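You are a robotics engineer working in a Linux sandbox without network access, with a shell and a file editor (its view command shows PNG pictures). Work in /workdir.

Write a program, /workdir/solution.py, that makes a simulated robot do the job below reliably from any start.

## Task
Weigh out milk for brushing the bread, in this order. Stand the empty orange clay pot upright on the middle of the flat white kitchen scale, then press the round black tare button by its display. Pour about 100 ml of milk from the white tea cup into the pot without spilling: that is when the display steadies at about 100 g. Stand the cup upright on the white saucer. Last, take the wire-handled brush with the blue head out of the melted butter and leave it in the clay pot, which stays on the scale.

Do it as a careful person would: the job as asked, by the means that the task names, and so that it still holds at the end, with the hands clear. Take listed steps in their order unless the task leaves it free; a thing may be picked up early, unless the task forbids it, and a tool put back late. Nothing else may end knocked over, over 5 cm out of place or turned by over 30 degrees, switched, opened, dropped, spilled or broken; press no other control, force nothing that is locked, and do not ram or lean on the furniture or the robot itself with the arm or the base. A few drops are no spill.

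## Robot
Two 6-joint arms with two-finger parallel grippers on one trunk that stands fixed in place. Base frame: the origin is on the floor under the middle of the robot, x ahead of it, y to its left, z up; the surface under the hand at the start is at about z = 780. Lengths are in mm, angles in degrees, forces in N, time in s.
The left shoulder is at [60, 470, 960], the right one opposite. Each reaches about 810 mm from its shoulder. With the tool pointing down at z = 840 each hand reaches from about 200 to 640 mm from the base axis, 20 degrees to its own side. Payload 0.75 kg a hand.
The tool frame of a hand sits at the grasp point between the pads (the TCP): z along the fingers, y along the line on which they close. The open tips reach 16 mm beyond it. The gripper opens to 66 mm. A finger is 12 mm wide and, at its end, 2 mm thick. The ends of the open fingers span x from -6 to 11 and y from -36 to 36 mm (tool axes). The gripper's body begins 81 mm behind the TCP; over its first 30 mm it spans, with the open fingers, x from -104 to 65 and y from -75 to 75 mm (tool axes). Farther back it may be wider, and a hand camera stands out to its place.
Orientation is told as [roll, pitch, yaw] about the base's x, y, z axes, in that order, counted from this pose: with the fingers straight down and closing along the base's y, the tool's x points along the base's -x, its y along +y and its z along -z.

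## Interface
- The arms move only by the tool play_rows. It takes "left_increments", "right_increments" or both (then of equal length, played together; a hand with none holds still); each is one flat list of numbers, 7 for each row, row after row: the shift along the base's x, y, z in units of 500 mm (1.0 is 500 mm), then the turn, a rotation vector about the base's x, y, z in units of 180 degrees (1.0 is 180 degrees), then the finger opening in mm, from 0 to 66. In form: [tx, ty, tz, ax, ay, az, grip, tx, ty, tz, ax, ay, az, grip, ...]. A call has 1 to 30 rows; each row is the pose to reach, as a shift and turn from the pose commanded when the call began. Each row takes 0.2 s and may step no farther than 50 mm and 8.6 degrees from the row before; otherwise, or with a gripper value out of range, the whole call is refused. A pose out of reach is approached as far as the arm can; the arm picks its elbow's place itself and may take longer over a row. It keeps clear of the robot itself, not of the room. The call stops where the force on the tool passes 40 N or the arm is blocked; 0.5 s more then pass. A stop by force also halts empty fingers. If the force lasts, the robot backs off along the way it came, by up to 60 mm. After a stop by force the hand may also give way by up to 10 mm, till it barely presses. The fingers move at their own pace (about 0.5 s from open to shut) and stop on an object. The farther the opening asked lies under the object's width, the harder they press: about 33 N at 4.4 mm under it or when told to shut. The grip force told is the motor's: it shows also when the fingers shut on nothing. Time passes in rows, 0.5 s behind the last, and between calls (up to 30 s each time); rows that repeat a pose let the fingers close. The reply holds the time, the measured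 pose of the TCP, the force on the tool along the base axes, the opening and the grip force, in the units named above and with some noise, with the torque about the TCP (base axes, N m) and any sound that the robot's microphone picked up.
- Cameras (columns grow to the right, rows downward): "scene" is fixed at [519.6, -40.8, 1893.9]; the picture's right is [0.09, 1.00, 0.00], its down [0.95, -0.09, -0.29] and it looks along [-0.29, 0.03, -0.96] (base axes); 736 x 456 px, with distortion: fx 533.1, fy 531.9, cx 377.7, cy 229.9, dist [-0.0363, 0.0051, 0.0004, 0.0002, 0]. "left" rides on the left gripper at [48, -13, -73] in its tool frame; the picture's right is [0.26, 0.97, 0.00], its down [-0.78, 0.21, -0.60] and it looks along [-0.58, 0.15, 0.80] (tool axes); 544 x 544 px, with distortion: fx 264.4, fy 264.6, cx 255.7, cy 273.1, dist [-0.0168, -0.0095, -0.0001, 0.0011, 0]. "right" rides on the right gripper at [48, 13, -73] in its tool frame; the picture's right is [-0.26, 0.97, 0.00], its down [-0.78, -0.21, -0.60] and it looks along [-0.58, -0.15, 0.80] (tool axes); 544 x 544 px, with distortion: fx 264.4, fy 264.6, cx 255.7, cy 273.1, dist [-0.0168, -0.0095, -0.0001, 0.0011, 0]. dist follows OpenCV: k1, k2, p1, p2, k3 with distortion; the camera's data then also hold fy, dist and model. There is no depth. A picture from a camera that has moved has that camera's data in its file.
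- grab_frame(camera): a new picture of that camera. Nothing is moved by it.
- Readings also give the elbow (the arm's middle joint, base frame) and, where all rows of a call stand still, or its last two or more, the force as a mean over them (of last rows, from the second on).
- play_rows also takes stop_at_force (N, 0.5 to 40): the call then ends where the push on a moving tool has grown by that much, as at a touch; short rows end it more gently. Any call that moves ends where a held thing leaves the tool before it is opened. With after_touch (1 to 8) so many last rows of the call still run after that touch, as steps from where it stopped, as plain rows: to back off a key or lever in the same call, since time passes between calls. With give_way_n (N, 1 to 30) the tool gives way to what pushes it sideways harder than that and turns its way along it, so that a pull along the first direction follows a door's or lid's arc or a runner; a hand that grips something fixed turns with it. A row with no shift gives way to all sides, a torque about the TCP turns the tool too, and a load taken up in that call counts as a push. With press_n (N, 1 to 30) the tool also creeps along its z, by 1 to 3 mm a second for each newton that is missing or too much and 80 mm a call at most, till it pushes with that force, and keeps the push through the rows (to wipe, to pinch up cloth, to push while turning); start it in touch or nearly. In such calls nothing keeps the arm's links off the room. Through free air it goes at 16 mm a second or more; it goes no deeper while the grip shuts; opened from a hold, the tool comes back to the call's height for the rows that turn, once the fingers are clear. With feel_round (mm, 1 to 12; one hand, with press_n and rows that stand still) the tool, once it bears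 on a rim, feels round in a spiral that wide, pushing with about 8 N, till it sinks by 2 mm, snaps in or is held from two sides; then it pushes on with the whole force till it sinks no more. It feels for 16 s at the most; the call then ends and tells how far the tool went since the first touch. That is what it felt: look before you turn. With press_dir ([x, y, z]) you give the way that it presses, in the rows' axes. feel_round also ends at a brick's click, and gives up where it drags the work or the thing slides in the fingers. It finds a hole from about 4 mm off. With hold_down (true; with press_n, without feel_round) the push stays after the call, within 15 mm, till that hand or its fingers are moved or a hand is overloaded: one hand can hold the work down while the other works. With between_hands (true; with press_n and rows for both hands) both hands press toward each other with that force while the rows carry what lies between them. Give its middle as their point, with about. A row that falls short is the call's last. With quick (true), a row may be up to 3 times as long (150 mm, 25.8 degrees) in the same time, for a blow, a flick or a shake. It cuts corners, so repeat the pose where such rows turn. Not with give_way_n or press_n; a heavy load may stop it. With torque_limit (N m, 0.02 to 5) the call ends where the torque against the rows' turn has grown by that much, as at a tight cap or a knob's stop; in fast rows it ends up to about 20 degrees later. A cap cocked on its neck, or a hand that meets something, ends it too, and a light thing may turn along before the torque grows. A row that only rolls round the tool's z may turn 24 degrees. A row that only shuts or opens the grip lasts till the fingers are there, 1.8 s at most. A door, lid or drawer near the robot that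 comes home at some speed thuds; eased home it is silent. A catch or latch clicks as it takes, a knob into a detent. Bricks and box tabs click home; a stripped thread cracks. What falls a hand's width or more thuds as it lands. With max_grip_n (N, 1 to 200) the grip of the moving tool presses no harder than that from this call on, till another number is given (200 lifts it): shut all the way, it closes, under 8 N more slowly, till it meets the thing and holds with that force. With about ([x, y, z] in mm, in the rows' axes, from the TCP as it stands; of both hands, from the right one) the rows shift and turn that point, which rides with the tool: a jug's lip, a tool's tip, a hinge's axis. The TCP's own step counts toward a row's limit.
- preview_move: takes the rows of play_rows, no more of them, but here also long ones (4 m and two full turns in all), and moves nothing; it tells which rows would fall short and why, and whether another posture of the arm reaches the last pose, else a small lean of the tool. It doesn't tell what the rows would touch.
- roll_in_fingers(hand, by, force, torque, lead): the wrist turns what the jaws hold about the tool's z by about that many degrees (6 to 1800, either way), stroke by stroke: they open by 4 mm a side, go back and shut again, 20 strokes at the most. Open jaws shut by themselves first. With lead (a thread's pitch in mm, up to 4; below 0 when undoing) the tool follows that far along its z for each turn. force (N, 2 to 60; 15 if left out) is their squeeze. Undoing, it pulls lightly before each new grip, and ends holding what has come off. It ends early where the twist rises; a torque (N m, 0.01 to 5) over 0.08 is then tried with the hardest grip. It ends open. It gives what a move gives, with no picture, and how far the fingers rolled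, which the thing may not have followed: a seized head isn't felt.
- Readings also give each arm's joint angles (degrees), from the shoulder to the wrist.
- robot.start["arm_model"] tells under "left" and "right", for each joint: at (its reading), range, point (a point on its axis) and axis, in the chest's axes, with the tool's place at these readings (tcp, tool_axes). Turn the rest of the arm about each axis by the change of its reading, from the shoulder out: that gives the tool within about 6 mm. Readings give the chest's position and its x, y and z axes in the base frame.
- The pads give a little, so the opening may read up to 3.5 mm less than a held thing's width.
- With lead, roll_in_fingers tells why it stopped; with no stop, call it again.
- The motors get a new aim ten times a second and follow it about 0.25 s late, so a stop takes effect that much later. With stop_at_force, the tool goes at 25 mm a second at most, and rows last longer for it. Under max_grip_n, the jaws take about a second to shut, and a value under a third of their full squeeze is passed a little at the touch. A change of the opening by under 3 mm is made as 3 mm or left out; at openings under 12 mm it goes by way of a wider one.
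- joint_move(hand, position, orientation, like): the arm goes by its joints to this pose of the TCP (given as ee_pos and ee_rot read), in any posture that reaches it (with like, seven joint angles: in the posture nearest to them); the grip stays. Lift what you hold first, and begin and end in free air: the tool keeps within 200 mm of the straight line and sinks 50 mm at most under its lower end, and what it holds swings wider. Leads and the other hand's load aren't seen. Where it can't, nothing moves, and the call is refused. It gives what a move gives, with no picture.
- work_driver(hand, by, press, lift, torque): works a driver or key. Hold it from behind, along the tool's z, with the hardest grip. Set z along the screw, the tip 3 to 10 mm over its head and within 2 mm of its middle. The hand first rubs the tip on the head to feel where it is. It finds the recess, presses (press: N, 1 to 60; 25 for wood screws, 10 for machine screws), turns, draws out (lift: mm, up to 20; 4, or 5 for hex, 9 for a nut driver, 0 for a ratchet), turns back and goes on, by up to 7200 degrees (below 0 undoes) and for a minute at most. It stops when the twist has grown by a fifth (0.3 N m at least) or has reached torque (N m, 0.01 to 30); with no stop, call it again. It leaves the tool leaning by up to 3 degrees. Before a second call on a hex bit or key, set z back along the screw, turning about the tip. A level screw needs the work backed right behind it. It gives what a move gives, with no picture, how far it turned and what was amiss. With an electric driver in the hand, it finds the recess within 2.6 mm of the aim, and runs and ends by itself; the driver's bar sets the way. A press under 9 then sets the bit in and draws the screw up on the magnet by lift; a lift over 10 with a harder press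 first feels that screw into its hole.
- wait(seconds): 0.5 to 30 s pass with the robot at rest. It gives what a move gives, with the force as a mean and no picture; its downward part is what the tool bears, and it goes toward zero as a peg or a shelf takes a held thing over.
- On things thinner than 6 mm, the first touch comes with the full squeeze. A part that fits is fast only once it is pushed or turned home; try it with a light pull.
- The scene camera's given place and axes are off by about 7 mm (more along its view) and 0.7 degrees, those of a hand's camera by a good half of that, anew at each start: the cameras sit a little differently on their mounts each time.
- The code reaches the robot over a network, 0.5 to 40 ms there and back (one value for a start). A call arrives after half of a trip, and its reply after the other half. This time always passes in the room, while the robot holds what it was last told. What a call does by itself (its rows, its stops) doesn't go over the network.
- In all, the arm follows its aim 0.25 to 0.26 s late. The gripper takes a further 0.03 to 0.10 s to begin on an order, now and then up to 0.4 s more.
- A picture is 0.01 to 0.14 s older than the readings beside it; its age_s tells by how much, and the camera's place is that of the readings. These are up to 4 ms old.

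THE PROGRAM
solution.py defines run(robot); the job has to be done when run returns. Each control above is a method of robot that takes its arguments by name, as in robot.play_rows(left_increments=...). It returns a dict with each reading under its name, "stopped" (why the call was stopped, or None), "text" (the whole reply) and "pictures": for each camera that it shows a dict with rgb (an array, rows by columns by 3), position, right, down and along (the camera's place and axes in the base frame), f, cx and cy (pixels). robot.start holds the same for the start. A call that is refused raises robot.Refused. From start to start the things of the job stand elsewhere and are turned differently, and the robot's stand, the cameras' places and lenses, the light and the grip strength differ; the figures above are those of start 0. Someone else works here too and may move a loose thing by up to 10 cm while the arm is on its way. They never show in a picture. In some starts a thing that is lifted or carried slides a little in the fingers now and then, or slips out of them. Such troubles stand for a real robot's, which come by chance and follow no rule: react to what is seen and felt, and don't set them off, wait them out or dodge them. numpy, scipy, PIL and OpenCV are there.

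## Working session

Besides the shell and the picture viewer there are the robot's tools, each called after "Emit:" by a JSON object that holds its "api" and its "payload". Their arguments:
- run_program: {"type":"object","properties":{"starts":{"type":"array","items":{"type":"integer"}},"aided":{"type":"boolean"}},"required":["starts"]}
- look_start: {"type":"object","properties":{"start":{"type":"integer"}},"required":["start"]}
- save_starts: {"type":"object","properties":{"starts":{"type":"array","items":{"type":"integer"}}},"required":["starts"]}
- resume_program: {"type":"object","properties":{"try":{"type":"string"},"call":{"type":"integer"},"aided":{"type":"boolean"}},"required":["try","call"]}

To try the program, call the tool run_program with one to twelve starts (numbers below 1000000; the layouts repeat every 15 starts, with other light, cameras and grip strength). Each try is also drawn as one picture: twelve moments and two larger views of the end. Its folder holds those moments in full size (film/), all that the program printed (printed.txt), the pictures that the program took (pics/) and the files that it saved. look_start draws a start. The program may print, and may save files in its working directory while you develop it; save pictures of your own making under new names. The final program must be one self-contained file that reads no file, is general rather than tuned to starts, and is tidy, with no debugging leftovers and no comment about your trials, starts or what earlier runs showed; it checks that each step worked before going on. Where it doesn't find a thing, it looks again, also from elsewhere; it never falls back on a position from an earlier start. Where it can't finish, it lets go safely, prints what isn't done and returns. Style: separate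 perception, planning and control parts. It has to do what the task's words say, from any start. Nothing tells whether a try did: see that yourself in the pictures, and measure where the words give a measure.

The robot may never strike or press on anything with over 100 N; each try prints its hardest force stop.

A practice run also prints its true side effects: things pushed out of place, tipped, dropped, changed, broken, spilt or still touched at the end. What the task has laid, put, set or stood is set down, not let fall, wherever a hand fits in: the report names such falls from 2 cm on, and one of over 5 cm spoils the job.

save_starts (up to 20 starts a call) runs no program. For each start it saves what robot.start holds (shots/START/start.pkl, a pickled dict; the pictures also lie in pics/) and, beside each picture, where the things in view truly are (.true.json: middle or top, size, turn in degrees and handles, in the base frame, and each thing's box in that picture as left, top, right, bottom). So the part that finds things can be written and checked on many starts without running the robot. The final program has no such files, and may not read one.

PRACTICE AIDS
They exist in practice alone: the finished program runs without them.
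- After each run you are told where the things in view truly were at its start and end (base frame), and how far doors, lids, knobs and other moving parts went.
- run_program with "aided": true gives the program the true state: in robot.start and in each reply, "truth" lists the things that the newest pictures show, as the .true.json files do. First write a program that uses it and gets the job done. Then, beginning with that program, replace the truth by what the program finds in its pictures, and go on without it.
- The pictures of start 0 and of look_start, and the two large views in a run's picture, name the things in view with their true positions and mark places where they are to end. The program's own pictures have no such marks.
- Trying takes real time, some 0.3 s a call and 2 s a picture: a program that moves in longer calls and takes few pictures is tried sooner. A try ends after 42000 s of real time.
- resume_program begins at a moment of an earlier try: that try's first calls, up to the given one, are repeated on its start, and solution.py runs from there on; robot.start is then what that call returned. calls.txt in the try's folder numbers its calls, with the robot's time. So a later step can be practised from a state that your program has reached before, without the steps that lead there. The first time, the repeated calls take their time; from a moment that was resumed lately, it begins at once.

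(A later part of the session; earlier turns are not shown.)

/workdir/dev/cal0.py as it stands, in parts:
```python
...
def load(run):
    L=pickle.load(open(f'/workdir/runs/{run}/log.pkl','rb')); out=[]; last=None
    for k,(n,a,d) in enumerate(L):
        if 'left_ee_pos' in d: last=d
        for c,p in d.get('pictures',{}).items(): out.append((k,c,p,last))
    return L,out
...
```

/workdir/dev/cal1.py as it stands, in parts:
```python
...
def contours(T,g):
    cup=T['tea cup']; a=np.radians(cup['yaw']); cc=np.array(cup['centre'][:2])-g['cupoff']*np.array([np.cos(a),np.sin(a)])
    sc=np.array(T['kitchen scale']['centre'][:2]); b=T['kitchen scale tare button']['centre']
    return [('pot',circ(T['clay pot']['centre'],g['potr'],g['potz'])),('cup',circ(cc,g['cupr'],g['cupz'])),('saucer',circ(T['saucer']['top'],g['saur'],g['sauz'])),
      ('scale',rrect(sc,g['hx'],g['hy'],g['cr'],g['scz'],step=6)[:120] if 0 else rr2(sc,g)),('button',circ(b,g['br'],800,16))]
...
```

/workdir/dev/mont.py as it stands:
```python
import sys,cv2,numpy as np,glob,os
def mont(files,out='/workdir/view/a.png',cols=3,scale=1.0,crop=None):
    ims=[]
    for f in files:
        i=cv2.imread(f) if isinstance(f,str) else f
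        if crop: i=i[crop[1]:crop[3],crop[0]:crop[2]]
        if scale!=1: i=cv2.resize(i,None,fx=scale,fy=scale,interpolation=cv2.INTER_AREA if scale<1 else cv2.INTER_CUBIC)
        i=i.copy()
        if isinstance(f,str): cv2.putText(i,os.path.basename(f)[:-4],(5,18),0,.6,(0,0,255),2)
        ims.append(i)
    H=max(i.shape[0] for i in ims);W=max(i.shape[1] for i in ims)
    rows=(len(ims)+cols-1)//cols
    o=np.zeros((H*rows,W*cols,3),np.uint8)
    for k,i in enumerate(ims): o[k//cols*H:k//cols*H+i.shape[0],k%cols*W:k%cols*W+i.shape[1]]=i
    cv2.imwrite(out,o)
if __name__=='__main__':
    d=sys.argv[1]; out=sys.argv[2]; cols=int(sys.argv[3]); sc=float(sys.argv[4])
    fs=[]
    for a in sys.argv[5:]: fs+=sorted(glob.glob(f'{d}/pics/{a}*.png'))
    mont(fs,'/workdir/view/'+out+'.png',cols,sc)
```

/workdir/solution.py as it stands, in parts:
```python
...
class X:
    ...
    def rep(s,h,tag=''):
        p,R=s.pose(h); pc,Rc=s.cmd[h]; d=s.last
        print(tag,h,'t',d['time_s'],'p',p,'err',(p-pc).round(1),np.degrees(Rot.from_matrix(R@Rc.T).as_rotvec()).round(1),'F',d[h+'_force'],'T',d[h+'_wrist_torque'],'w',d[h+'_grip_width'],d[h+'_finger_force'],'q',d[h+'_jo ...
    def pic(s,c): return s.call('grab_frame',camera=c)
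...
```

```bash
mkdir -p /workdir/src && cd /workdir/src && cat > a_head.py <<'EOF'
"""Weigh out 100 g of milk into the clay pot and leave the basting brush in it.

Parts: geometry, perception, planning, control and the job itself.
Lengths are in mm, angles in degrees, weights in g.
"""
from dataclasses import dataclass

import cv2
import numpy as np
from scipy import ndimage
from scipy.optimize import least_squares
from scipy.spatial.transform import Rotation

EOF
cat > b_geom.py <<'EOF'

# =============================================================================
# Geometry
# =============================================================================

X, Y, Z = np.eye(3)


def turn(vector):
    """The rotation matrix of a rotation vector."""
    return Rotation.from_rotvec(vector, degrees=True).as_matrix()


def turn_of(matrix):
    """The rotation vector of a rotation matrix."""
    return Rotation.from_matrix(matrix).as_rotvec(degrees=True)


def heading(azimuth):
    """The level unit vector (or vectors) with this azimuth."""
    a = np.radians(azimuth)
    return np.stack([np.cos(a), np.sin(a), np.zeros_like(a)], axis=-1)


def azimuth_of(vector):
    return float(np.degrees(np.arctan2(vector[1], vector[0])))


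def wrap(angle):
    return (angle + 180.0) % 360.0 - 180.0


def unit(vector):
    return vector / (np.linalg.norm(vector, axis=-1, keepdims=True) + 1e-12)


def level_distance(a, b):
    return float(np.hypot(a[0] - b[0], a[1] - b[1]))


class Pose:
    """A rigid placement: position p and axes R (as columns)."""

    def __init__(self, p=(0.0, 0.0, 0.0), R=None):
        self.p = np.array(p, float)
        self.R = np.eye(3) if R is None else np.array(R, float)

    def __matmul__(self, other):
        return Pose(self.p + self.R @ other.p, self.R @ other.R)

    def __call__(self, points):
        return np.asarray(points, float) @ self.R.T + self.p

    def inverse(self):
        return Pose(-self.R.T @ self.p, self.R.T)

    def shifted(self, shift):
        return Pose(self.p + shift, self.R)

    def nudged(self, six):
        """Shifted by six[:3] and turned about its own origin by six[3:]."""
        return Pose(self.p + six[:3], turn(six[3:]) @ self.R)

    def toward(self, other, share):
        return self.nudged(share * self.gap_to(other))

    def gap_to(self, other):
        return np.r_[other.p - self.p, turn_of(other.R @ self.R.T)]

    @property
    def yaw(self):
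        return azimuth_of(self.R[:, 0])

    @property
    def lean(self):
        """The angle between its z axis and the vertical."""
        return float(np.degrees(np.arccos(np.clip(self.R[2, 2], -1.0, 1.0))))


def upright(p, yaw=0.0):
    return Pose(p, turn(yaw * Z))


FINGERS_DOWN = np.diag([-1.0, 1.0, -1.0])


def fingers_down(p, yaw=0.0):
    return Pose(p, turn(yaw * Z) @ FINGERS_DOWN)


class Linkage:
    """An arm's kinematics: swing, shoulder, elbow and a roll-pitch-roll wrist."""

    FLANGE = np.array([[0.0, 0.0, 1.0], [0.0, 1.0, 0.0], [-1.0, 0.0, 0.0]])

    def __init__(self, model, chest):
        points = np.array(model["point"]) + chest
        self.shoulder, elbow, wrist = points[1], points[3], points[5]
        upper = elbow - self.shoulder
        self.lengths = (np.linalg.norm(upper), np.linalg.norm(wrist - elbow),
                        np.linalg.norm(np.array(model["tcp"]) + chest - wrist))
        outward = heading(azimuth_of(wrist - self.shoulder))
        self.crank = np.degrees(np.arctan2(upper @ outward, upper[2])) - model["at"][1]
        self.limits = np.array(model["range"])[[0, 1, 3, 4, 5, 6]]

    def forearm_axes(self, q):
        return Rotation.from_euler("ZY", [q[0], q[1] + q[2] - 90.0], degrees=True).as_matrix()

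    def elbow(self, q):
        slope = np.radians(q[1] + self.crank)
        return self.shoulder + self.lengths[0] * (np.sin(slope) * heading(q[0]) + np.cos(slope) * Z)

    def pose(self, q):
        forearm = self.forearm_axes(q)
        R = forearm @ Rotation.from_euler("XYX", q[3:], degrees=True).as_matrix() @ self.FLANGE
        return Pose(self.elbow(q) + self.lengths[1] * forearm[:, 0] + self.lengths[2] * R[:, 2], R)

    def wrist(self, pose):
        return pose.p - self.lengths[2] * pose.R[:, 2]

    def joints(self, pose):
        """The elbow-up joint angles that come nearest to the pose."""
        upper, fore, _ = self.lengths
        arm = self.wrist(pose) - self.shoulder
        span = np.clip(np.linalg.norm(arm), 50.0, upper + fore - 0.1)
        rise = np.degrees(np.arctan2(arm[2], np.hypot(arm[0], arm[1])))
        at_shoulder = np.degrees(np.arccos((upper ** 2 + span ** 2 - fore ** 2) / (2 * upper * span)))
        at_wrist = np.degrees(np.arccos((fore ** 2 + span ** 2 - upper ** 2) / (2 * fore * span)))
        shoulder = 90.0 - rise - at_shoulder - self.crank
        q = [azimuth_of(arm), shoulder, 90.0 - rise + at_wrist - shoulder]
        hand = self.forearm_axes(q).T @ pose.R @ self.FLANGE.T
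        return np.r_[q, Rotation.from_matrix(hand).as_euler("XYX", degrees=True)]

    def margin(self, pose):
        """How far the pose is from being out of reach, in mm or degrees; below 0 it is."""
        q = self.joints(pose)
        spare = sum(self.lengths[:2]) - np.linalg.norm(self.wrist(pose) - self.shoulder)
        return float(min(spare, (q - self.limits[:, 0]).min(), (self.limits[:, 1] - q).min(), q[4] - 10.0))

EOF
cat > e_ctrl.py <<'EOF'

# =============================================================================
# Control
# =============================================================================

ROW_TIME = 0.2
OPEN, SHUT = 66.0, 0.0
# How far each joint's command runs ahead before friction lets the joint follow.
JOINT_SLACK = np.array([0.25, 0.9, 0.9, 0.4, 0.4, 0.4])


class Halted(Exception):
    """A move ended early: by force, by a block, or because the load left the fingers."""


class Arm:
    """Moves one arm to poses as its motors read them."""

    def __init__(self, robot, side):
        self.robot, self.side = robot, side
        self.reading = robot.start
        self.linkage = Linkage(robot.start["arm_model"][side], np.array(robot.start["chest position"]))
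        self.grip = float(self.width)
        self.slack = np.zeros(6)

    @property
    def pose(self):
        angles = self.reading[self.side + "_ee_rot"]
        R = Rotation.from_euler("xyz", angles, degrees=True).as_matrix() @ FINGERS_DOWN
        return Pose(self.reading[self.side + "_ee_pos"], R)

    @property
    def width(self):
        return self.reading[self.side + "_grip_width"]

    def play(self, steps, **options):
        """Plays rows given as shifts and turns from the present command."""
        rows = np.c_[np.array(steps) / [500, 500, 500, 180, 180, 180], np.full(len(steps), self.grip)]
        self.reading = self.robot.play_rows(**{self.side + "_increments": rows.ravel().tolist()}, **options)
        if self.reading["stopped"]:
            self.slack = np.zeros(6)
            raise Halted(self.reading["stopped"])

    def follow(self, poses, **options):
        """Goes through the poses, one a row, taking up the joints' slack on the way."""
        link = self.linkage
        anchor = link.joints(self.pose)
        command = link.pose(anchor + self.slack)
        aim, steps = self.slack.copy(), []
        for pose in poses:
            q = link.joints(pose)
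            moved = np.abs(q - anchor) > 0.08
            aim[moved] = (JOINT_SLACK * np.sign(q - anchor))[moved]
            anchor[moved] = q[moved]
            self.slack = self.slack + np.clip(aim - self.slack, -JOINT_SLACK * 0.7, JOINT_SLACK * 0.7)
            offset = link.pose(q).gap_to(link.pose(q + self.slack))
            steps.append(command.gap_to(pose.nudged(offset)))
        self.play(steps, **options)

    def between(self, start, end, share):
        """A pose on the straight way; a wide turn goes the way round that the wrist allows."""
        pose = start.toward(end, share)
        a, b = self.linkage.joints(start), self.linkage.joints(end)
        if np.abs(a - b).max() > 90.0:
            pose.R = self.linkage.pose(a + share * (b - a)).R
        return pose

    def move(self, *goals, speed=140.0, turn_speed=28.0, **options):
        """Goes through the goals, starting and ending softly."""
        poses = [self.pose, *goals]
        times = [0.0]
        for a, b in zip(poses, poses[1:]):
            angle = 2 * np.linalg.norm(a.gap_to(self.between(a, b, 0.5))[3:])
            times.append(times[-1] + max(np.linalg.norm(b.p - a.p) / speed, angle / turn_speed, 0.01))

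        def at(time):
            k = min(np.searchsorted(times, time, side="right"), len(goals))
            return self.between(poses[k - 1], poses[k], (time - times[k - 1]) / (times[k] - times[k - 1]))

        legs = int(np.ceil(times[-1] / (25 * ROW_TIME)))
        rows = int(np.ceil(times[-1] / legs / ROW_TIME)) + 3
        pace = np.minimum(np.minimum(np.arange(1, rows + 1), np.arange(rows, 0, -1)), 4)
        shares = np.r_[np.cumsum(pace) / pace.sum(), 1.0]
        for leg in range(legs):
            self.follow([at((leg + s) / legs * times[-1]) for s in shares], **options)

    def settle(self, goal, within=1.2, tries=4):
        """Corrects what the soft joints left short; tells the distance that remains."""
        for _ in range(tries):
            gap = self.pose.gap_to(goal)
            if np.linalg.norm(gap[:3]) < within and np.linalg.norm(gap[3:]) < 0.8:
                break
            self.move(goal, speed=60.0)
        return float(np.linalg.norm(goal.p - self.pose.p))

    def set_grip(self, opening):
        self.grip = float(opening)
        self.play(np.zeros((4, 6)))

    def wait(self, seconds):
        self.reading = self.robot.wait(seconds=seconds)

EOF
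cat > ../dev/rec.py <<'EOF'
import pickle
class Rec:
    """development wrapper: logs every call"""
    def __init__(s,r):
        s.r=r; s.start=r.start; s.Refused=r.Refused; s.log=[('start',{},r.start)]; s.truth={}; s.upd(r.start)
    def upd(s,d):
        for t in d.get('truth',[]) or []:
            if t['name']=='saucer' and 'top' not in t: continue
            s.truth[t['name']]=t
    def __getattr__(s,n):
        def f(**k):
            d=getattr(s.r,n)(**k); s.log.append((n,k,d)); s.upd(d)
            if d.get('stopped'): print('STOPPED',len(s.log)-1,d['stopped'])
            for l in d['text'].split('\n'):
                if not l.startswith(('left_','right_','time_s','chest','taken','left joints','right joints')): print('TEXT',len(s.log)-1,l)
            return d
        return f
    def save(s): pickle.dump(s.log,open('log.pkl','wb'))
def rep(a,goal=None,tag=''):
    d=a.reading;h=a.side
    print(tag,h,'#%d'%(len(a.robot.log)-1),'t',d['time_s'],'p',a.pose.p,'' if goal is None else 'err %s'%(-a.pose.gap_to(goal)).round(1),'F',d[h+'_force'],'T',d[h+'_wrist_torque'],'w',d[h+'_grip_width'],d[h+'_finger_force'])
np.set_printoptions(suppress=True,precision=1,linewidth=200)
EOF
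cat > ../dev/e2.py <<'EOF'
def look_pose(cam,target,yaw_hint):
    pass
def run(robot):
    r=Rec(robot); L=Arm(r,'left'); R=Arm(r,'right'); T=r.truth
    def go(a,g,tag='',settle=True,**k):
        a.move(g,**k); rep(a,g,tag)
        if settle: a.settle(g); rep(a,g,tag+' settled')
    def pic(c): r.grab_frame(camera=c)
    def tr(n): print('   truth',T[n])
    try:
        for a in (L,R): print(a.linkage.joints(a.pose),r.start[a.side+'_joint angles'],a.linkage.lengths,a.linkage.crank)
        go(R,fingers_down([300,-330,1020],30),'park',False)
        pot=np.array(T['clay pot']['centre']); pan=np.array(T['kitchen scale pan']['top'])
        az=azimuth_of(L.linkage.shoulder-pan)
        yaw=az-90
        g=fingers_down(np.r_[pot[:2],843-8]+56*heading(az),yaw)
        go(L,g.shifted(70*Z),'hover'); pic('left')
        go(L,g,'down',speed=60); pic('left')
        L.set_grip(0); rep(L,g,'shut'); pic('left')
        go(L,g.shifted(45*Z),'lift',speed=50); pic('left'); tr('clay pot')
        e=fingers_down(np.r_[pan[:2],861-8]+56*heading(az),yaw)
        go(L,e.shifted(27*Z),'over',speed=80); pic('left'); pic('right'); pic('scene'); tr('clay pot')
        for dz in (12,8,4,0,-3):
            go(L,e.shifted(dz*Z),'lower',False,speed=30)
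        pic('left'); tr('clay pot')
        L.set_grip(40); rep(L,e,'open')
        go(L,e.shifted(70*Z),'up',False); L.set_grip(66); pic('left'); tr('clay pot')
        go(L,fingers_down([300,250,1000],-30),'park',False)
        b=np.array(T['kitchen scale tare button']['handles'][0])
        g=fingers_down(b+16*Z,30)
        go(R,g.shifted(90*Z),'btn'); pic('right'); R.set_grip(0)
        go(R,g.shifted(15*Z),'btn'); pic('right')
        for dz in (5,0,-3,-3,-3):
            go(R,g.shifted(dz*Z),'press',False,speed=30); 
        pic('right'); tr('kitchen scale tare button')
        go(R,g.shifted(90*Z),'up',False); R.set_grip(66); pic('right')
        c=T['tea cup']; cup=np.r_[c['centre'][:2],865]-18*heading(c['yaw'])
        HOLD=Pose([0,41,-8],np.diag([1.,-1,-1]))
        h=max(range(150,281,10),key=lambda h:min(L.linkage.margin(upright([300,200,900])@HOLD)*0+R.linkage.margin(upright(cup,c['yaw']-h)@HOLD),30)-abs(h-200)*.05)
        print('h',h)
        C=upright(cup,c['yaw']-h); g=C@HOLD
        go(R,g.shifted(70*Z),'hover'); pic('right')
        go(R,g,'down',speed=60); pic('right')
        R.set_grip(0); rep(R,g,'shut'); pic('right')
        go(R,g.shifted(30*Z),'lift',speed=50); pic('right'); tr('tea cup')
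        # left camera at the display
        disp=b+[-53,0,-3]
        d=unit(np.array([.25,-.55,-.8])); xx=unit(np.array([-1.,0,0])-d*(-d[0]))
        RL=np.c_[xx,np.cross(d,xx),d]; cam=disp+[-130,60,150]
        go(L,Pose(cam-RL@[48,-13,-73],RL),'watch',False); pic('left')
        psi=262
        def pour(th,back=15):
            lipz=861+12+min(85*np.cos(np.radians(th)),(55-back)/np.tan(np.radians(max(th,1))))
            return upright(np.r_[pan[:2],lipz]-back*heading(psi),psi)@Pose(R=turn(th*Y))@Pose([-43,0,0])@HOLD
        s=upright(np.r_[pan[:2],965]+130*heading(psi),psi)@HOLD
        go(R,upright(cup+100*Z,C.yaw)@HOLD,'rise',False,speed=60)
        go(R,s,'near',False,speed=70); pic('right'); pic('left'); tr('tea cup')
        go(R,pour(25),'tilt',speed=50,turn_speed=10); pic('right'); pic('left'); pic('scene'); tr('tea cup')
        for th in range(30,72,3):
            g=pour(th); go(R,g,'th %d'%th,False,speed=50,turn_speed=5); R.wait(1.5); pic('left'); tr('tea cup')
            if th%4==0: pic('right')
        R.move(pour(50),pour(25),speed=50,turn_speed=15); pic('left')
        go(R,s,'near',False,speed=70); pic('right'); tr('tea cup')
        sa=np.array(T['saucer']['top'])
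        e=upright(sa+85*Z,psi-30)@HOLD
        go(R,e.shifted(50*Z),'saucer',speed=80); pic('right')
        for dz in (12,8,4,0,-3):
            go(R,e.shifted(dz*Z),'lower',False,speed=30)
        pic('right'); tr('tea cup')
        R.set_grip(40); go(R,e.shifted(100*Z),'up',False); R.set_grip(66); pic('right'); tr('tea cup')
    finally: r.save()
EOF
cat a_head.py b_geom.py e_ctrl.py ../dev/rec.py ../dev/e2.py > ../solution.py
```

```text
(no output)
```

Emit:
{"api": "run_program", "payload": {"starts": [0], "aided": true}}

```text
start 0: the program crashed; ended at 143 s after 90 calls; force stops 1, the hardest at 40 N; side effects: tea cup is still touched; picture: runs/003_start0/film.png
truly, at the start (base frame, mm): clay pot middle [272.0, 298.0, 812.0], turned -71.0 degrees; kitchen scale pan top [360.0, 18.0, 798.0], turned 0.0 degrees; kitchen scale tare button middle [415.0, -86.0, 799.0], slid to -0.0 (shut 0.0, open 2.0); tea cup middle [322.0, -221.0, 823.0], turned -83.0 degrees; saucer top [377.0, -440.0, 784.0], turned 20.0 degrees; basting brush middle [509.0, 250.0, 831.0], turned 44.0 degrees; kitchen scale middle [360.0, 0.0, 789.0], turned 0.0 degrees; melted butter bowl middle [480.0, 220.0, 802.0], turned -90.0 degrees; bell pepper strip middle [504.0, 58.0, 811.0], turned 83.0 degrees; bell pepper strip middle [513.0, 36.0, 805.0], turned -47.0 degrees; bell pepper strip middle [511.0, 63.0, 803.0], turned -111.0 degrees; bell pepper strip middle [512.0, 75.0, 808.0], turned 56.0 degrees; bell pepper strip middle [518.0, 57.0, 805.0], turned 66.0 degrees; bell pepper strip middle [521.0, 46.0, 800.0], turned 109.0 degrees; bell pepper strip middle [532.0, 62.0, 809.0], turned -106.0 degrees; bell pepper strip middle [536.0, 42.0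, 801.0], turned 20.0 degrees
truly, at the end (base frame, mm): clay pot middle [299.0, 251.0, 812.0], turned -71.0 degrees; kitchen scale tare button middle [415.0, -86.0, 799.0], slid to -0.0 (shut 0.0, open 2.0); tea cup middle [379.0, 77.0, 927.0], turned 87.0 degrees; saucer top [377.0, -440.0, 784.0], turned 20.0 degrees; basting brush middle [509.0, 250.0, 831.0], turned 44.0 degrees; kitchen scale middle [360.0, 0.0, 789.0], turned 0.0 degrees; bell pepper strip middle [504.0, 58.0, 811.0], turned 83.0 degrees; bell pepper strip middle [512.0, 75.0, 808.0], turned 56.0 degrees; bell pepper strip middle [513.0, 36.0, 805.0], turned -47.0 degrees; bell pepper strip middle [511.0, 63.0, 803.0], turned -111.0 degrees; bell pepper strip middle [518.0, 57.0, 805.0], turned 66.0 degrees; bell pepper strip middle [521.0, 46.0, 800.0], turned 109.0 degrees; bell pepper strip middle [532.0, 62.0, 809.0], turned -106.0 degrees; bell pepper strip middle [537.0, 51.0, 804.0], turned -173.0 degrees; bell pepper strip middle [525.0, 66.0, 795.0], turned 48.0 degrees; bell pepper strip middle [536.0, 42.0, 801.0], turned 20.0 degrees
truly, parts that move: kitchen scale tare button slides from 0 (shut) to 2 (open) mm: -0 at the start, -0 to 2 on the way, -0 at the end
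err [ 1.1  3.3 -1.5 -0.6  0.3 -0.1] F [1.2, 0.6, -15.0] T [0.35, -0.02, -0.05] w 4.2 32.9
lift settled right #81 t 122.6 p [ 283.6 -200.   889.9] err [ 4.7  1.   2.9  0.3 -0.5 -0.5] F [-9.6, -11.5, -5.9] T [0.31, 0.02, -0.04] w 4.2 32.6
   truth {'name': 'tea cup', 'centre': [322.0, -218.0, 856.0], 'size': [122.0, 86.0, 85.0], 'yaw': -87.0, 'tilt': 5, 'foot_top_z': [809.0, 904.0]}
watch left #83 t 126.4 p [297.4 -50.3 892.1] err [ 0.7 -1.7 -0.1  0.8 -1.5  1.2] F [-4.3, 11.7, 3.5] T [0.45, 0.21, 0.07] w 66.0 0.0
rise right #85 t 128.9 p [ 277.1 -197.3  954. ] err [-1.8  3.7 -3.   0.   0.1  0.6] F [0.9, 0.9, -13.6] T [0.22, -0.14, 0.03] w 4.0 33.0
near right #87 t 137.9 p [ 385.3 -118.7  955.2] err [ 2.8 -2.3 -1.8 -0.4  1.8  0.1] F [-15.1, -15.2, -8.0] T [0.26, -0.42, -0.02] w 3.8 32.7
   truth {'name': 'tea cup', 'centre': [345.0, -99.0, 926.0], 'size': [122.0, 86.0, 85.0], 'yaw': 86.0, 'tilt': 1, 'foot_top_z': [882.0, 970.0]}
STOPPED 90 stopped in row 21 (right hand): the force on the tool passed its limit at 40 N (the readings are from after the stop) (hand on the other arm); the commanded pose is now the measured one
TEXT 90 stops so far: 1, the hardest at 40 N
TEXT 90 stopped in row 21 (right hand): the force on the tool passed its limit at 40 N (the readings are from after the stop) (hand on the other arm); the commanded pose is now the measured one
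Traceback (most recent call last):
  File "solution.py", line 334, in run
    go(R,pour(25),'tilt',speed=50,turn_speed=10); pic('right'); pic('left'); pic('scene'); tr('tea cup')
    ~~^^^^^^^^^^^^^^^^^^^^^^^^^^^^^^^^^^^^^^^^^^
  File "solution.py", line 282, in go
    a.move(g,**k); rep(a,g,tag)
    ~~~~~~^^^^^^^
  File "solution.py", line 237, in move
    self.follow([at((leg + s) / legs * times[-1]) for s in shares], **options)
    ~~~~~~~~~~~^^^^^^^^^^^^^^^^^^^^^^^^^^^^^^^^^^^^^^^^^^^^^^^^^^^^^^^^^^^^^^^
  File "solution.py", line 210, in follow
    self.play(steps, **options)
    ~~~~~~~~~^^^^^^^^^^^^^^^^^^
  File "solution.py", line 194, in play
    raise Halted(self.reading["stopped"])
<run_path>.Halted: stopped in row 21 (right hand): the force on the tool passed its limit at 40 N (the readings are from after the stop) (hand on the other arm); the commanded pose is now the measured one
```

```bash
cd /workdir; head -52 runs/003_start0/printed.txt | cut -c1-230; ls runs/003_start0/pics/*.png | xargs -n1 basename | tr '\n' ' '; python3 dev/mont.py runs/003_start0 a 5 .6 0[0-9][1-9] 0[1-9]0 1
```

```text
[-25.9   0.8  82.5   0.1  97.2 -25.9] [25.9, 0.8, 0.0, 82.5, -0.1, 97.3, 25.8] (np.float64(305.8520393915985), np.float64(300.00173332832594), np.float64(199.81025999682797)) 11.231507907734056
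[ 62.5  30.   49.3  -0.1 101.5  62.5] [62.5, 29.9, 0.0, 49.5, 0.0, 101.4, 62.4] (np.float64(305.8619786766574), np.float64(299.96134750997504), np.float64(199.8168411320729)) 11.226121135236436
park right #1 t 3.6 p [ 296.  -331.6 1022.9] err [-4.  -1.6  2.9  0.9  1.5 -0.1] F [11.0, 7.8, 4.2] T [-0.19, 0.11, 0.0] w 66.0 0.1
hover left #2 t 6.7 p [236.3 347.  905.2] err [-4.7  2.3  0.2  0.2 -0.2  0.3] F [8.1, -4.2, -3.5] T [-0.02, -0.01, 0.0] w 66.0 0.0
hover settled left #6 t 12.8 p [236.4 349.3 902. ] err [-4.6  4.6 -3.  -0.1  0.8 -0.1] F [8.1, -6.2, -3.0] T [-0.2, -0.39, -0.02] w 66.0 0.1
down left #8 t 15.3 p [239.  345.9 834.6] err [-2.   1.2 -0.4  0.4  0.1 -0.4] F [1.5, -0.4, 8.4] T [0.21, 0.41, 0.05] w 66.0 0.0
down settled left #12 t 21.4 p [234.6 348.8 832.5] err [-6.4  4.1 -2.5  0.   0.4  0. ] F [10.1, -4.4, -5.1] T [0.22, 0.44, 0.08] w 66.0 0.1
shut left #14 t 23.1 p [234.6 348.7 832.9] err [-6.4  4.  -2.1 -0.1  0.2  0. ] F [4.4, -1.4, -8.7] T [-0.27, -0.34, 0.02] w 0.0 24.7
lift left #16 t 25.4 p [249.2 341.3 882.8] err [ 8.2 -3.4  2.8 -0.  -0.5  0. ] F [2.4, -0.3, -10.4] T [-0.3, -0.33, 0.03] w 0.0 25.0
lift settled left #20 t 31.5 p [248.  342.3 882.1] err [ 7.  -2.4  2.1 -0.4 -0.9 -0.5] F [-9.6, 4.7, -0.4] T [-0.1, 0.02, 0.1] w 0.0 24.7
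   truth {'name': 'clay pot', 'centre': [299.0, 251.0, 812.0], 'size': [120.0, 117.0, 63.0], 'yaw': -71.0, 'tilt': 0, 'foot_top_z': [780.0, 843.0]}
over left #22 t 36.6 p [324.   65.4 872.6] err [-5.   0.7 -7.4  0.5  0.5  0.7] F [-9.5, 14.2, -0.4] T [-0.34, -0.32, -0.06] w 0.0 24.9
over settled left #26 t 42.7 p [328.   67.7 877.1] err [-1.   3.  -2.9  0.9 -0.3 -0.1] F [9.6, -12.5, -1.2] T [0.08, 0.16, 0.03] w 0.0 25.4
   truth {'name': 'clay pot', 'centre': [299.0, 251.0, 812.0], 'size': [120.0, 117.0, 63.0], 'yaw': -71.0, 'tilt': 0, 'foot_top_z': [780.0, 843.0]}
lower left #30 t 44.7 p [327.5  67.  863.4] err [-1.5  2.3 -1.6 -0.3  0.4 -0.2] F [-4.3, 4.2, 3.0] T [0.08, -0.04, -0.03] w 0.0 24.8
lower left #31 t 46.2 p [333.5  58.7 868. ] err [ 4.5 -6.   7.  -0.9 -1.1  0.3] F [-9.0, 14.0, -0.7] T [-0.2, -0.04, 0.0] w 0.0 24.8
lower left #32 t 48.1 p [325.9  69.1 851.5] err [-3.1  4.4 -5.5  0.8  0.9 -0.2] F [1.7, -2.8, 5.7] T [0.44, 0.13, 0.0] w 0.0 24.9
lower left #33 t 49.6 p [332.4  60.1 857.6] err [ 3.4 -4.6  4.6 -0.4 -0.8  0.1] F [-8.1, 12.2, 2.0] T [0.3, 0.3, 0.02] w 0.0 25.5
lower left #34 t 51.4 p [323.8  70.8 843.4] err [-5.2  6.1 -6.6  0.8  1.  -0.2] F [2.0, -4.8, 4.8] T [0.42, 0.16, -0.04] w 0.0 25.0
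   truth {'name': 'clay pot', 'centre': [299.0, 251.0, 812.0], 'size': [120.0, 117.0, 63.0], 'yaw': -71.0, 'tilt': 0, 'foot_top_z': [780.0, 843.0]}
open left #36 t 53.3 p [323.9  71.1 843.2] err [-5.1  6.4 -9.8  0.9  1.  -0.2] F [3.3, -4.2, 0.8] T [0.18, 0.22, 0.01] w 40.0 0.1
up left #37 t 55.2 p [335.9  58.4 924.9] err [ 6.9 -6.3  1.9 -0.1 -0.6  0.6] F [4.0, -5.7, -7.0] T [-0.17, -0.13, 0.05] w 40.0 0.1
   truth {'name': 'clay pot', 'centre': [299.0, 251.0, 812.0], 'size': [120.0, 117.0, 63.0], 'yaw': -71.0, 'tilt': 0, 'foot_top_z': [780.0, 843.0]}
park left #40 t 60.5 p [ 295.8  250.3 1002.8] err [-4.2  0.3  2.8 -0.2  2.9 -0.6] F [9.4, -10.2, 0.1] T [-0.27, -0.36, 0.05] w 66.0 0.0
btn right #41 t 64.0 p [417.5 -86.7 904.7] err [ 2.5 -0.7 -2.3 -0.3 -0.6 -0.1] F [-16.5, -18.0, -2.7] T [0.29, -0.16, -0.03] w 66.0 0.1
btn settled right #45 t 70.1 p [415.  -90.8 901.8] err [-0.  -4.8 -5.2 -0.8  0.4 -0.5] F [16.9, 18.2, -0.6] T [-0.21, 0.33, -0.05] w 66.0 0.1
btn right #48 t 73.7 p [410.7 -83.8 837.9] err [-4.3  2.2  5.9  0.7  0.3  0.9] F [2.7, 3.4, 6.1] T [-0.34, 0.18, 0.02] w 0.0 25.5
btn settled right #52 t 79.8 p [411.3 -90.5 829.6] err [-3.7 -4.5 -2.4 -1.4  0.9 -0.3] F [12.7, 12.7, -3.6] T [0.22, -0.26, 0.06] w 0.0 26.3
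press right #54 t 81.5 p [411.4 -84.8 818.4] err [-3.6  1.2 -3.6  0.5  0.2  0.1] F [4.7, 6.2, 3.9] T [-0.33, 0.14, 0.0] w 0.0 25.7
press right #55 t 83.0 p [422.1 -84.9 824.8] err [ 7.1  1.1  7.8  0.5 -1.  -0.2] F [-11.0, -11.3, 2.1] T [0.12, 0.0, 0.0] w 0.0 25.5
TEXT 56 heard: click
press right #56 t 85.0 p [412.5 -85.6 812.9] err [-2.5  0.4 -1.1  0.1  0.2 -0.3] F [2.0, -1.5, 10.3] T [0.22, -0.27, -0.05] w 0.0 26.2
press right #57 t 86.5 p [416.9 -85.5 815.1] err [ 1.9  0.5  1.1 -0.1 -0.1  0.9] F [-14.5, -14.9, 1.1] T [0.34, -0.2, -0.09] w 0.0 26.2
TEXT 58 heard: click
press right #58 t 88.0 p [415.1 -87.2 813.2] err [ 0.1 -1.2 -0.8  0.2  0.  -1. ] F [13.7, 13.7, -0.2] T [0.06, -0.23, 0.02] w 0.0 25.7
   truth {'name': 'kitchen scale tare button', 'centre': [415.0, -86.0, 797.0], 'handles': [[415.0, -86.0, 798.0]], 'moves': 'slides', 'axis': [0.0, 0.0, -1.0], 'now': 2.0, 'shut_open': [0.0, 2.0]}
up right #60 t 90.1 p [415.1 -81.3 898.7] err [ 0.1  4.7 -8.3 -1.   0.5  0.9] F [-0.1, -1.1, -8.3] T [0.35, -0.12, 0.03] w 0.0 26.8
h 190
hover right #63 t 97.8 p [ 276.6 -203.   933.3] err [-2.3 -2.   6.3 -2.9  0.5 -0.9] F [10.0, 11.9, -1.1] T [0.17, -0.15, 0.06] w 66.0 0.1
hover settled right #67 t 103.9 p [ 281.3 -192.7  931.4] err [ 2.4  8.3  4.4  1.1 -1.  -0.6] F [-7.5, -12.7, -1.0] T [-0.35, 0.14, 0.04] w 66.0 0.0
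down right #69 t 106.6 p [ 275.4 -208.   853.3] err [-3.5 -7.  -3.7 -0.4  0.5  0.4] F [0.7, 2.9, 6.9] T [-0.35, 0.15, 0.04] w 66.0 0.1
down settled right #73 t 112.7 p [ 275.8 -204.6  852.2] err [-3.1 -3.6 -4.8 -0.1  0.6 -0.2] F [0.3, 2.4, 6.6] T [-0.29, 0.17, 0.03] w 66.0 0.0
shut right #75 t 114.4 p [ 277.1 -204.8  852.4] err [-1.8 -3.8 -4.6 -0.1  0.4 -0.1] F [-0.3, -1.3, 7.4] T [-0.23, -0.06, -0.08] w 5.0 32.8
lift right #77 t 116.5 p [ 280.  -197.7  885.5] err [ 1.1  3.3 -1.5 -0.6  0.3 -0.1] F [1.2, 0.6, -15.0] T [0.35, -0.02, -0.05] w 4.2 32.9
lift settled right #81 t 122.6 p [ 283.6 -200.   889.9] err [ 4.7  1.   2.9  0.3 -0.5 -0.5] F [-9.6, -11.5, -5.9] T [0.31, 0.02, -0.04] w 4.2 32.6
   truth {'name': 'tea cup', 'centre': [322.0, -218.0, 856.0], 'size': [122.0, 86.0, 85.0], 'yaw': -87.0, 'tilt': 5, 'foot_top_z': [809.0, 904.0]}
watch left #83 t 126.4 p [297.4 -50.3 892.1] err [ 0.7 -1.7 -0.1  0.8 -1.5  1.2] F [-4.3, 11.7, 3.5] T [0.45, 0.21, 0.07] w 66.0 0.0
rise right #85 t 128.9 p [ 277.1 -197.3  954. ] err [-1.8  3.7 -3.   0.   0.1  0.6] F [0.9, 0.9, -13.6] T [0.22, -0.14, 0.03] w 4.0 33.0
near right #87 t 137.9 p [ 385.3 -118.7  955.2] err [ 2.8 -2.3 -1.8 -0.4  1.8  0.1] F [-15.1, -15.2, -8.0] T [0.26, -0.42, -0.02] w 3.8 32.7
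   truth {'name': 'tea cup', 'centre': [345.0, -99.0, 926.0], 'size': [122.0, 86.0, 85.0], 'yaw': 86.0, 'tilt': 1, 'foot_top_z': [882.0, 970.0]}
STOPPED 90 stopped in row 21 (right hand): the force on the tool passed its limit at 40 N (the readings are from after the stop) (hand on the other arm); the commanded pose is now the measured one
TEXT 90 stops so far: 1, the hardest at 40 N
000_left.png 000_right.png 000_scene.png 009_left.png 016_left.png 018_left.png 026_left.png 034_left.png 035_right.png 036_scene.png 043_left.png 048_left.png 057_right.png 066_right.png 073_right.png 077_right.png 085_right.png 092_right.png 094_right.png 101_right.png 104_left.png 109_right.png 110_left.png 
```

View /workdir/runs/003_start0/film.png

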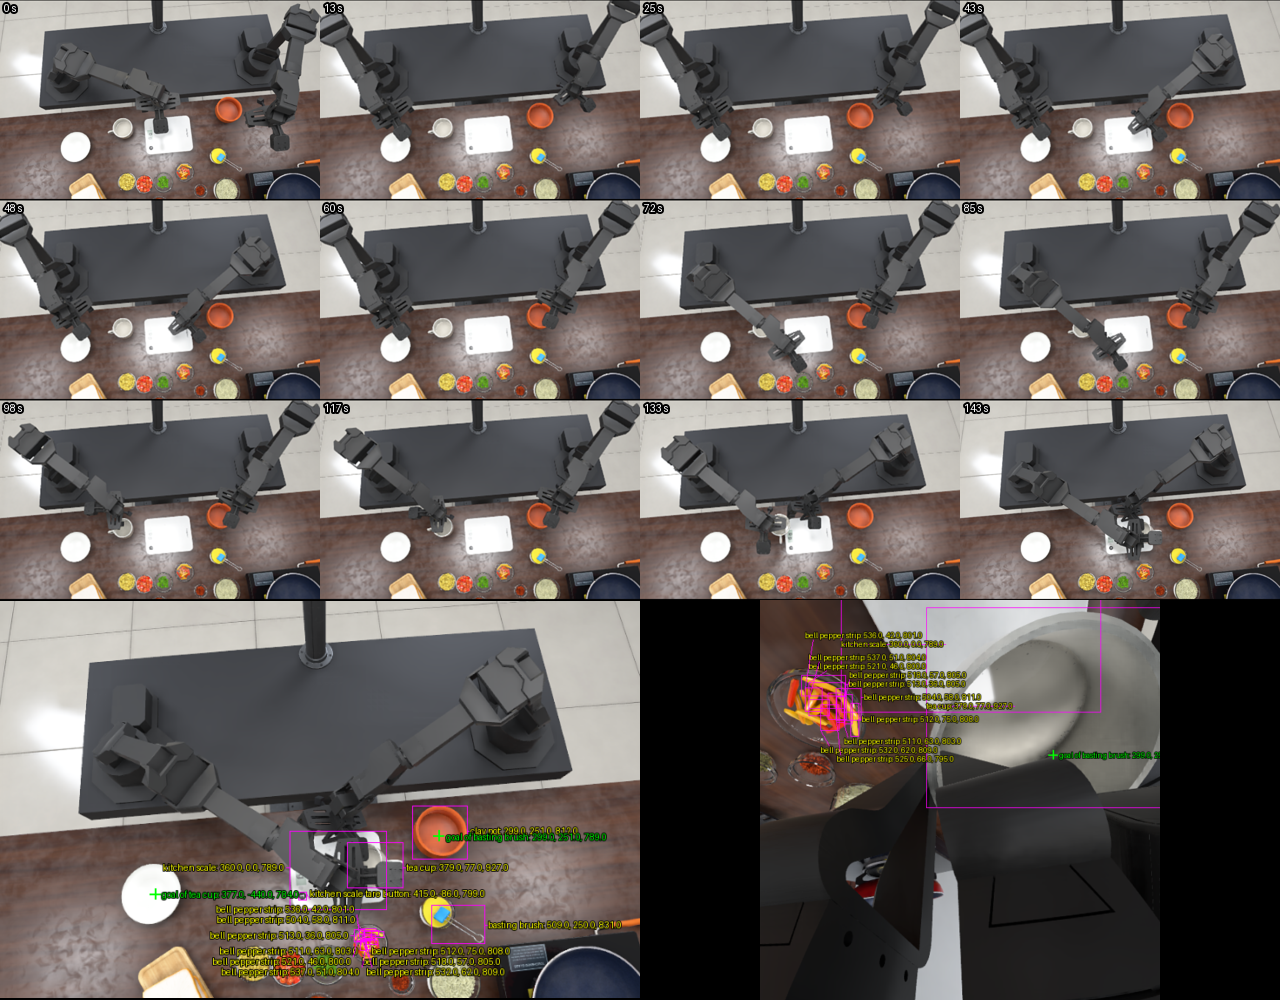

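```bash
cd /workdir/dev; cat > lag2.py <<'EOF'
import sys,pickle
exec(open('../src/a_head.py').read()+open('../src/b_geom.py').read())
np.set_printoptions(suppress=True,precision=1,linewidth=200,formatter={'float':lambda v:'%5.1f'%v})
def hist(run,h):
    L=pickle.load(open(f'/workdir/runs/{run}/log.pkl','rb')); S=L[0][2]
    K=Linkage(S['arm_model'][h],np.array(S['chest position']))
    rd=lambda d:Pose(d[h+'_ee_pos'],Rotation.from_euler('xyz',d[h+'_ee_rot'],degrees=True).as_matrix()@FINGERS_DOWN)
    c=fingers_down(S[h+'_ee_pos']); out=[]; q0=K.joints(rd(S)); c0=K.joints(c)
    for k,(n,a,d) in enumerate(L):
        if n=='play_rows' and h+'_increments' in a:
            r=np.reshape(a[h+'_increments'],(-1,7))[:,:6]*[500,500,500,180,180,180]
            path=np.array([K.joints(c.nudged(x)) for x in r]); c=c.nudged(r[-1]); q=K.joints(rd(d))
            out.append((k,c0,path,q0,q,d)); q0=q;c0=path[-1]
            if d['stopped']: c=rd(d); c0=q
    return out
if __name__=='__main__':
  for h in sys.argv[2:]:
    for k,c0,path,q0,q,d in hist(sys.argv[1],h)[:32]:
        print(h[0],'%3d'%k,'dc',path[-1]-c0,'dq',q-q0,'lag',path[-1]-q)
EOF
python3 lag2.py 003_start0 left right
```

```text
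l   2 dc [ -9.3 -19.3  57.9  -0.1 -39.4 -43.2] dq [ -9.3 -19.5  58.1   0.3 -39.0 -43.4] lag [ -0.0  -0.1   0.3  -0.5  -1.0   0.2]
l   3 dc [  1.0   2.9  -2.7  -0.4  -0.1   1.8] dq [  0.4   1.5  -2.2  -0.1  -0.0   1.0] lag [  0.5   1.3  -0.3  -0.8  -1.1   1.0]
l   4 dc [  0.1  -2.2   3.1  -0.3  -0.2   0.0] dq [  0.3  -0.8   2.4  -0.6   0.1   0.6] lag [  0.3  -0.1   0.4  -0.5  -1.3   0.5]
l   5 dc [ -0.7   2.2  -2.9   1.1  -0.2  -1.4] dq [ -0.9   1.0  -2.2   1.2  -0.3  -1.9] lag [  0.5   1.1  -0.3  -0.5  -1.2   1.0]
l   6 dc [  1.2  -2.4   2.9  -1.7   0.7   2.2] dq [  1.4  -1.1   2.2  -1.4   0.1   2.5] lag [  0.3  -0.2   0.4  -0.7  -0.6   0.7]
l   8 dc [ -1.3  13.7   5.3   1.3 -18.4  -1.8] dq [ -1.0  11.9   5.6   1.0 -17.8  -1.3] lag [  0.1   1.6   0.1  -0.4  -1.2   0.2]
l   9 dc [  0.7   0.2  -2.1  -1.2  -0.2   1.0] dq [  0.3   0.5  -1.7  -0.8   0.1   0.2] lag [  0.5   1.2  -0.3  -0.7  -1.5   0.9]
l  10 dc [ -0.0  -2.1   3.2   1.3  -0.3  -0.1] dq [  0.2  -0.8   2.7   0.9  -0.5   0.1] lag [  0.3  -0.1   0.1  -0.3  -1.3   0.8]
l  11 dc [ -0.7   2.2  -3.2  -1.2   1.1  -1.0] dq [ -0.7   0.6  -2.6  -0.5   0.9  -1.0] lag [  0.3   1.6  -0.5  -1.0  -1.2   0.8]
l  12 dc [  1.0  -1.9   3.0   0.0  -1.5   1.7] dq [  0.6  -0.8   2.7  -0.2  -1.2   1.2] lag [  0.7   0.4  -0.1  -0.7  -1.5   1.3]
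l  14 dc [  0.0   0.0   0.0   0.0   0.0   0.0] dq [ -0.0  -0.2   0.1   0.0  -0.1  -0.1] lag [  0.7   0.6  -0.2  -0.8  -1.3   1.4]
l  16 dc [ -0.6  -7.2  -7.0   1.2  13.1  -1.2] dq [  0.2  -6.2  -6.9   0.6  12.6  -0.3] lag [ -0.0  -0.3  -0.3  -0.2  -0.9   0.4]
l  17 dc [ -0.2  -0.9   3.4  -1.1  -1.1   0.0] dq [ -0.7  -1.2   2.7  -0.8  -0.3  -0.1] lag [  0.5   0.1   0.4  -0.6  -1.7   0.6]
l  18 dc [  0.9   2.1  -2.9   1.2   0.1   0.9] dq [  0.8   0.7  -2.3   1.0  -0.1   0.5] lag [  0.6   1.4  -0.3  -0.4  -1.5   1.0]
l  19 dc [ -0.8  -2.2   3.0  -1.3   0.9  -1.1] dq [ -0.7  -0.8   2.2  -0.9   0.3  -0.8] lag [  0.5  -0.1   0.5  -0.8  -1.0   0.7]
l  20 dc [  0.8   2.1  -2.8   1.1  -1.0   1.3] dq [  0.8   0.8  -1.9   0.6  -0.7   1.2] lag [  0.6   1.3  -0.4  -0.2  -1.3   0.7]
l  22 dc [-22.9  44.4 -61.6  -0.8  18.7 -23.7] dq [-22.5  45.2 -60.9  -0.3  17.4 -23.6] lag [  0.3   0.6  -1.1  -0.7   0.0   0.5]
l  23 dc [  0.9  -2.1  -1.0   0.9   0.6   1.9] dq [  0.8   0.1  -1.7   0.3   1.2   1.9] lag [  0.4  -1.6  -0.3  -0.2  -0.6   0.5]
l  24 dc [ -0.9  -0.5   2.7  -1.0  -1.5  -1.7] dq [ -0.7  -0.4   2.4  -0.2  -1.4  -1.6] lag [  0.2  -1.7  -0.1  -1.0  -0.7   0.4]
l  25 dc [  0.8   0.1  -3.5  -0.1   1.6   1.5] dq [  0.6  -0.1  -2.8  -0.6   1.2   1.4] lag [  0.4  -1.6  -0.7  -0.4  -0.4   0.6]
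l  26 dc [ -0.8  -0.1   3.1   1.5  -1.3  -1.4] dq [ -0.5  -0.0   1.9   1.4  -0.4  -1.0] lag [  0.1  -1.7   0.6  -0.3  -1.2   0.2]
l  30 dc [  0.7   2.8   0.7  -1.6  -2.3   1.2] dq [  0.4   0.7   1.6  -1.3  -2.9   1.0] lag [  0.4   0.4  -0.3  -0.6  -0.6   0.4]
l  31 dc [ -0.7   0.8  -2.6   1.4   0.0  -1.4] dq [ -0.3   0.6  -2.1   1.0   0.0  -1.2] lag [ -0.0   0.5  -0.8  -0.2  -0.6   0.3]
l  32 dc [  0.6   0.4   3.4  -1.2  -0.6   1.4] dq [  0.2   0.6   2.4  -0.8  -0.5   1.0] lag [  0.4   0.3   0.1  -0.7  -0.6   0.6]
l  33 dc [ -0.6   0.2  -2.5   1.1  -0.7  -1.2] dq [ -0.2   0.3  -1.8   0.8  -0.4  -0.9] lag [  0.0   0.3  -0.5  -0.3  -1.0   0.3]
l  34 dc [  0.6   0.1   3.2  -1.2  -0.7   1.2] dq [  0.2  -0.0   3.0  -0.9  -1.0   0.9] lag [  0.5   0.4  -0.3  -0.7  -0.6   0.7]
l  36 dc [  0.0   0.0   0.0   0.0   0.0   0.0] dq [ -0.0   0.0  -0.0   0.1   0.1  -0.1] lag [  0.5   0.3  -0.3  -0.8  -0.7   0.7]
l  37 dc [ -0.1  -6.1 -10.4   1.2  12.4  -1.2] dq [  0.1  -3.4 -10.6   0.7  12.4  -1.0] lag [  0.4  -2.4  -0.0  -0.4  -0.7   0.5]
l  38 dc [  0.0   0.0   0.0   0.0   0.0   0.0] dq [  0.0  -0.1   0.0   0.0   0.0   0.0] lag [  0.4  -2.2  -0.0  -0.4  -0.7   0.5]
l  40 dc [ 14.4 -33.6  34.3  -2.2   3.6  79.7] dq [ 14.6 -34.4  33.7  -2.5   3.3  79.8] lag [  0.2  -1.5   0.7  -0.1  -0.4   0.3]
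l  83 dc [-24.6  33.8 -15.7   7.0 -56.9 -64.3] dq [-24.7  31.9 -14.2   8.6 -56.5 -65.9] lag [  0.3   0.4  -0.8  -1.7  -0.8   1.9]
r   1 dc [-32.9 -45.0  63.9   1.1 -19.6 -63.2] dq [-33.2 -45.0  63.8   1.6 -18.7 -63.2] lag [  0.2  -0.8   1.4  -0.4  -2.2   0.0]
r  41 dc [ 18.2  54.1 -51.6  -2.7  -2.3  18.7] dq [ 17.9  52.3 -49.3  -2.2  -4.1  18.3] lag [  0.5   1.0  -0.9  -0.8  -0.3   0.5]
r  42 dc [ -0.0  -2.0  -0.0   1.5   0.5  -1.1] dq [  0.2   0.1  -0.9   1.0   1.1  -0.6] lag [  0.3  -1.2  -0.1  -0.3  -1.0   0.0]
r  43 dc [ -0.7  -0.3   2.6  -1.1  -1.4   1.2] dq [ -0.4  -0.1   2.1  -0.8  -1.4   0.6] lag [  0.0  -1.4   0.4  -0.6  -1.0   0.7]
r  44 dc [  0.7  -0.2  -3.2   1.3   1.6  -1.0] dq [  0.4  -0.0  -2.2   0.8   1.2  -0.5] lag [  0.3  -1.6  -0.7  -0.1  -0.6   0.2]
r  45 dc [ -0.7  -0.3   2.7  -1.1  -1.2   1.1] dq [ -0.4  -0.2   1.8  -0.5  -0.6   0.6] lag [  0.1  -1.7   0.3  -0.6  -1.2   0.7]
r  47 dc [  0.0   0.0   0.0   0.0   0.0   0.0] dq [ -0.1  -0.3   0.5  -0.3  -0.4   0.5] lag [  0.2  -1.4  -0.2  -0.3  -0.8   0.2]
r  48 dc [  0.8   6.4   5.5   1.4 -10.7  -1.6] dq [  0.5   4.0   5.5   1.3 -10.4  -1.8] lag [  0.4   0.9  -0.1  -0.3  -1.1   0.3]
r  49 dc [ -0.7   1.0  -2.5  -1.6  -0.0   1.8] dq [ -0.4   0.8  -1.3  -1.1  -0.5   1.4] lag [  0.1   1.2  -1.2  -0.8  -0.6   0.7]
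r  50 dc [  0.7   0.2   2.5   1.2   1.3  -1.2] dq [  0.6   0.2   1.9   0.6   0.9  -0.5] lag [  0.2   1.1  -0.6  -0.1  -0.3  -0.0]
r  51 dc [ -0.9   0.1  -3.1  -1.0  -1.2   0.1] dq [ -0.7   0.2  -2.2  -0.3  -1.1  -0.3] lag [  0.1   1.1  -1.5  -0.9  -0.4   0.4]
r  52 dc [  0.8  -2.0   2.8   0.1   1.5   1.2] dq [  0.4   0.0   1.1  -0.3   2.1   0.9] lag [  0.5  -0.9   0.2  -0.5  -0.9   0.7]
r  54 dc [ -0.4   2.4   0.4   1.2  -3.5  -1.3] dq [  0.1   0.5   1.4   0.8  -3.8  -0.6] lag [ -0.1   1.0  -0.8  -0.2  -0.6  -0.0]
r  55 dc [ -0.4   0.7  -2.8  -1.3   1.3   0.6] dq [ -0.6   0.3  -1.9  -0.8   0.8   0.1] lag [  0.1   1.3  -1.6  -0.6  -0.1   0.5]
r  56 dc [  0.9   0.5   3.0   1.2  -1.5   0.0] dq [  0.5   0.4   1.7   0.6  -1.0   0.4] lag [  0.5   1.5  -0.3  -0.1  -0.5   0.2]
r  57 dc [ -0.6   0.2  -2.4  -1.0   1.1  -0.9] dq [ -0.2   0.4  -1.2  -0.3   0.8  -1.3] lag [  0.1   1.3  -1.5  -0.7  -0.2   0.5]
r  58 dc [  0.1  -2.1   2.5   0.9  -1.3   1.8] dq [ -0.1  -0.4   1.3   0.3  -1.0   1.7] lag [  0.2  -0.3  -0.2  -0.1  -0.5   0.6]
r  60 dc [  0.6  -6.0  -9.5  -0.9  14.7  -1.7] dq [  0.6  -4.1  -9.6  -0.5  14.9  -1.2] lag [  0.3  -2.3  -0.1  -0.6  -0.7   0.0]
r  61 dc [  0.0   0.0   0.0   0.0   0.0   0.0] dq [  0.0  -0.2  -0.3   0.0   0.3  -0.3] lag [  0.3  -2.1   0.3  -0.6  -1.0   0.3]
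r  63 dc [  3.6 -34.2  50.0   0.2 -13.1 129.0] dq [  4.0 -35.2  49.0  -1.2 -12.0 129.7] lag [ -0.1  -1.0   1.3   0.8  -2.2  -0.3]
r  64 dc [ -1.4  -0.5   2.0   1.6  -4.0  -3.3] dq [ -1.0  -0.6   2.1   1.5  -3.8  -2.9] lag [ -0.5  -0.9   1.2   0.8  -2.4  -0.7]
r  65 dc [  0.7   1.4  -1.9  -0.1  -0.3   1.4] dq [  0.3  -0.0  -1.0   0.0  -0.9   1.3] lag [ -0.1   0.5   0.2   0.7  -1.7  -0.5]
r  66 dc [ -0.6   0.7   2.6  -0.7   1.5  -1.5] dq [ -0.4   0.0   1.9  -0.3   1.7  -1.6] lag [ -0.3   1.2   0.8   0.4  -1.9  -0.4]
r  67 dc [  0.8   0.2  -2.8   0.8  -1.9   1.7] dq [  0.9   0.3  -2.2   0.2  -1.6   2.1] lag [ -0.4   1.1   0.2   0.9  -2.3  -0.8]
r  69 dc [ -1.1   7.4   8.5   0.1 -12.6  -2.2] dq [ -1.0   6.7   8.5   0.3 -13.1  -2.1] lag [ -0.5   1.9   0.2   0.8  -1.8  -0.8]
r  70 dc [  0.9   0.4  -3.2  -1.1   1.3   1.8] dq [  0.5   0.9  -2.9  -0.8   1.2   1.3] lag [ -0.1   1.3  -0.1   0.5  -1.7  -0.4]
r  71 dc [ -0.6  -2.3   3.3   1.5  -1.5  -1.3] dq [ -0.4  -0.7   2.8   1.1  -1.5  -1.0] lag [ -0.3  -0.3   0.3   0.9  -1.8  -0.6]
r  72 dc [  0.8   1.9  -3.2  -1.4   1.6   1.5] dq [  0.7  -0.0  -2.5  -1.5   1.5   1.6] lag [ -0.3   1.6  -0.4   0.9  -1.7  -0.7]
r  73 dc [ -0.9   0.2   2.8   1.8  -1.5  -1.8] dq [ -0.7   0.3   2.1   1.5  -1.4  -1.3] lag [ -0.5   1.6   0.3   1.3  -1.7  -1.2]
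r  75 dc [  0.0   0.0   0.0   0.0   0.0   0.0] dq [ -0.1   0.0  -0.1  -0.2  -0.1  -0.1] lag [ -0.4   1.6   0.4   1.5  -1.7  -1.1]
r  77 dc [  0.8  -5.3  -4.8  -1.3   7.1   1.4] dq [  0.6  -2.5  -4.3  -0.5   7.1   0.9] lag [ -0.2  -1.3  -0.2   0.7  -1.7  -0.6]
r  78 dc [ -0.8  -1.0   2.9   1.0  -1.5  -1.3] dq [ -0.4  -1.4   2.3   0.5  -1.3  -0.8] lag [ -0.6  -0.9   0.4   1.2  -1.9  -1.2]
```

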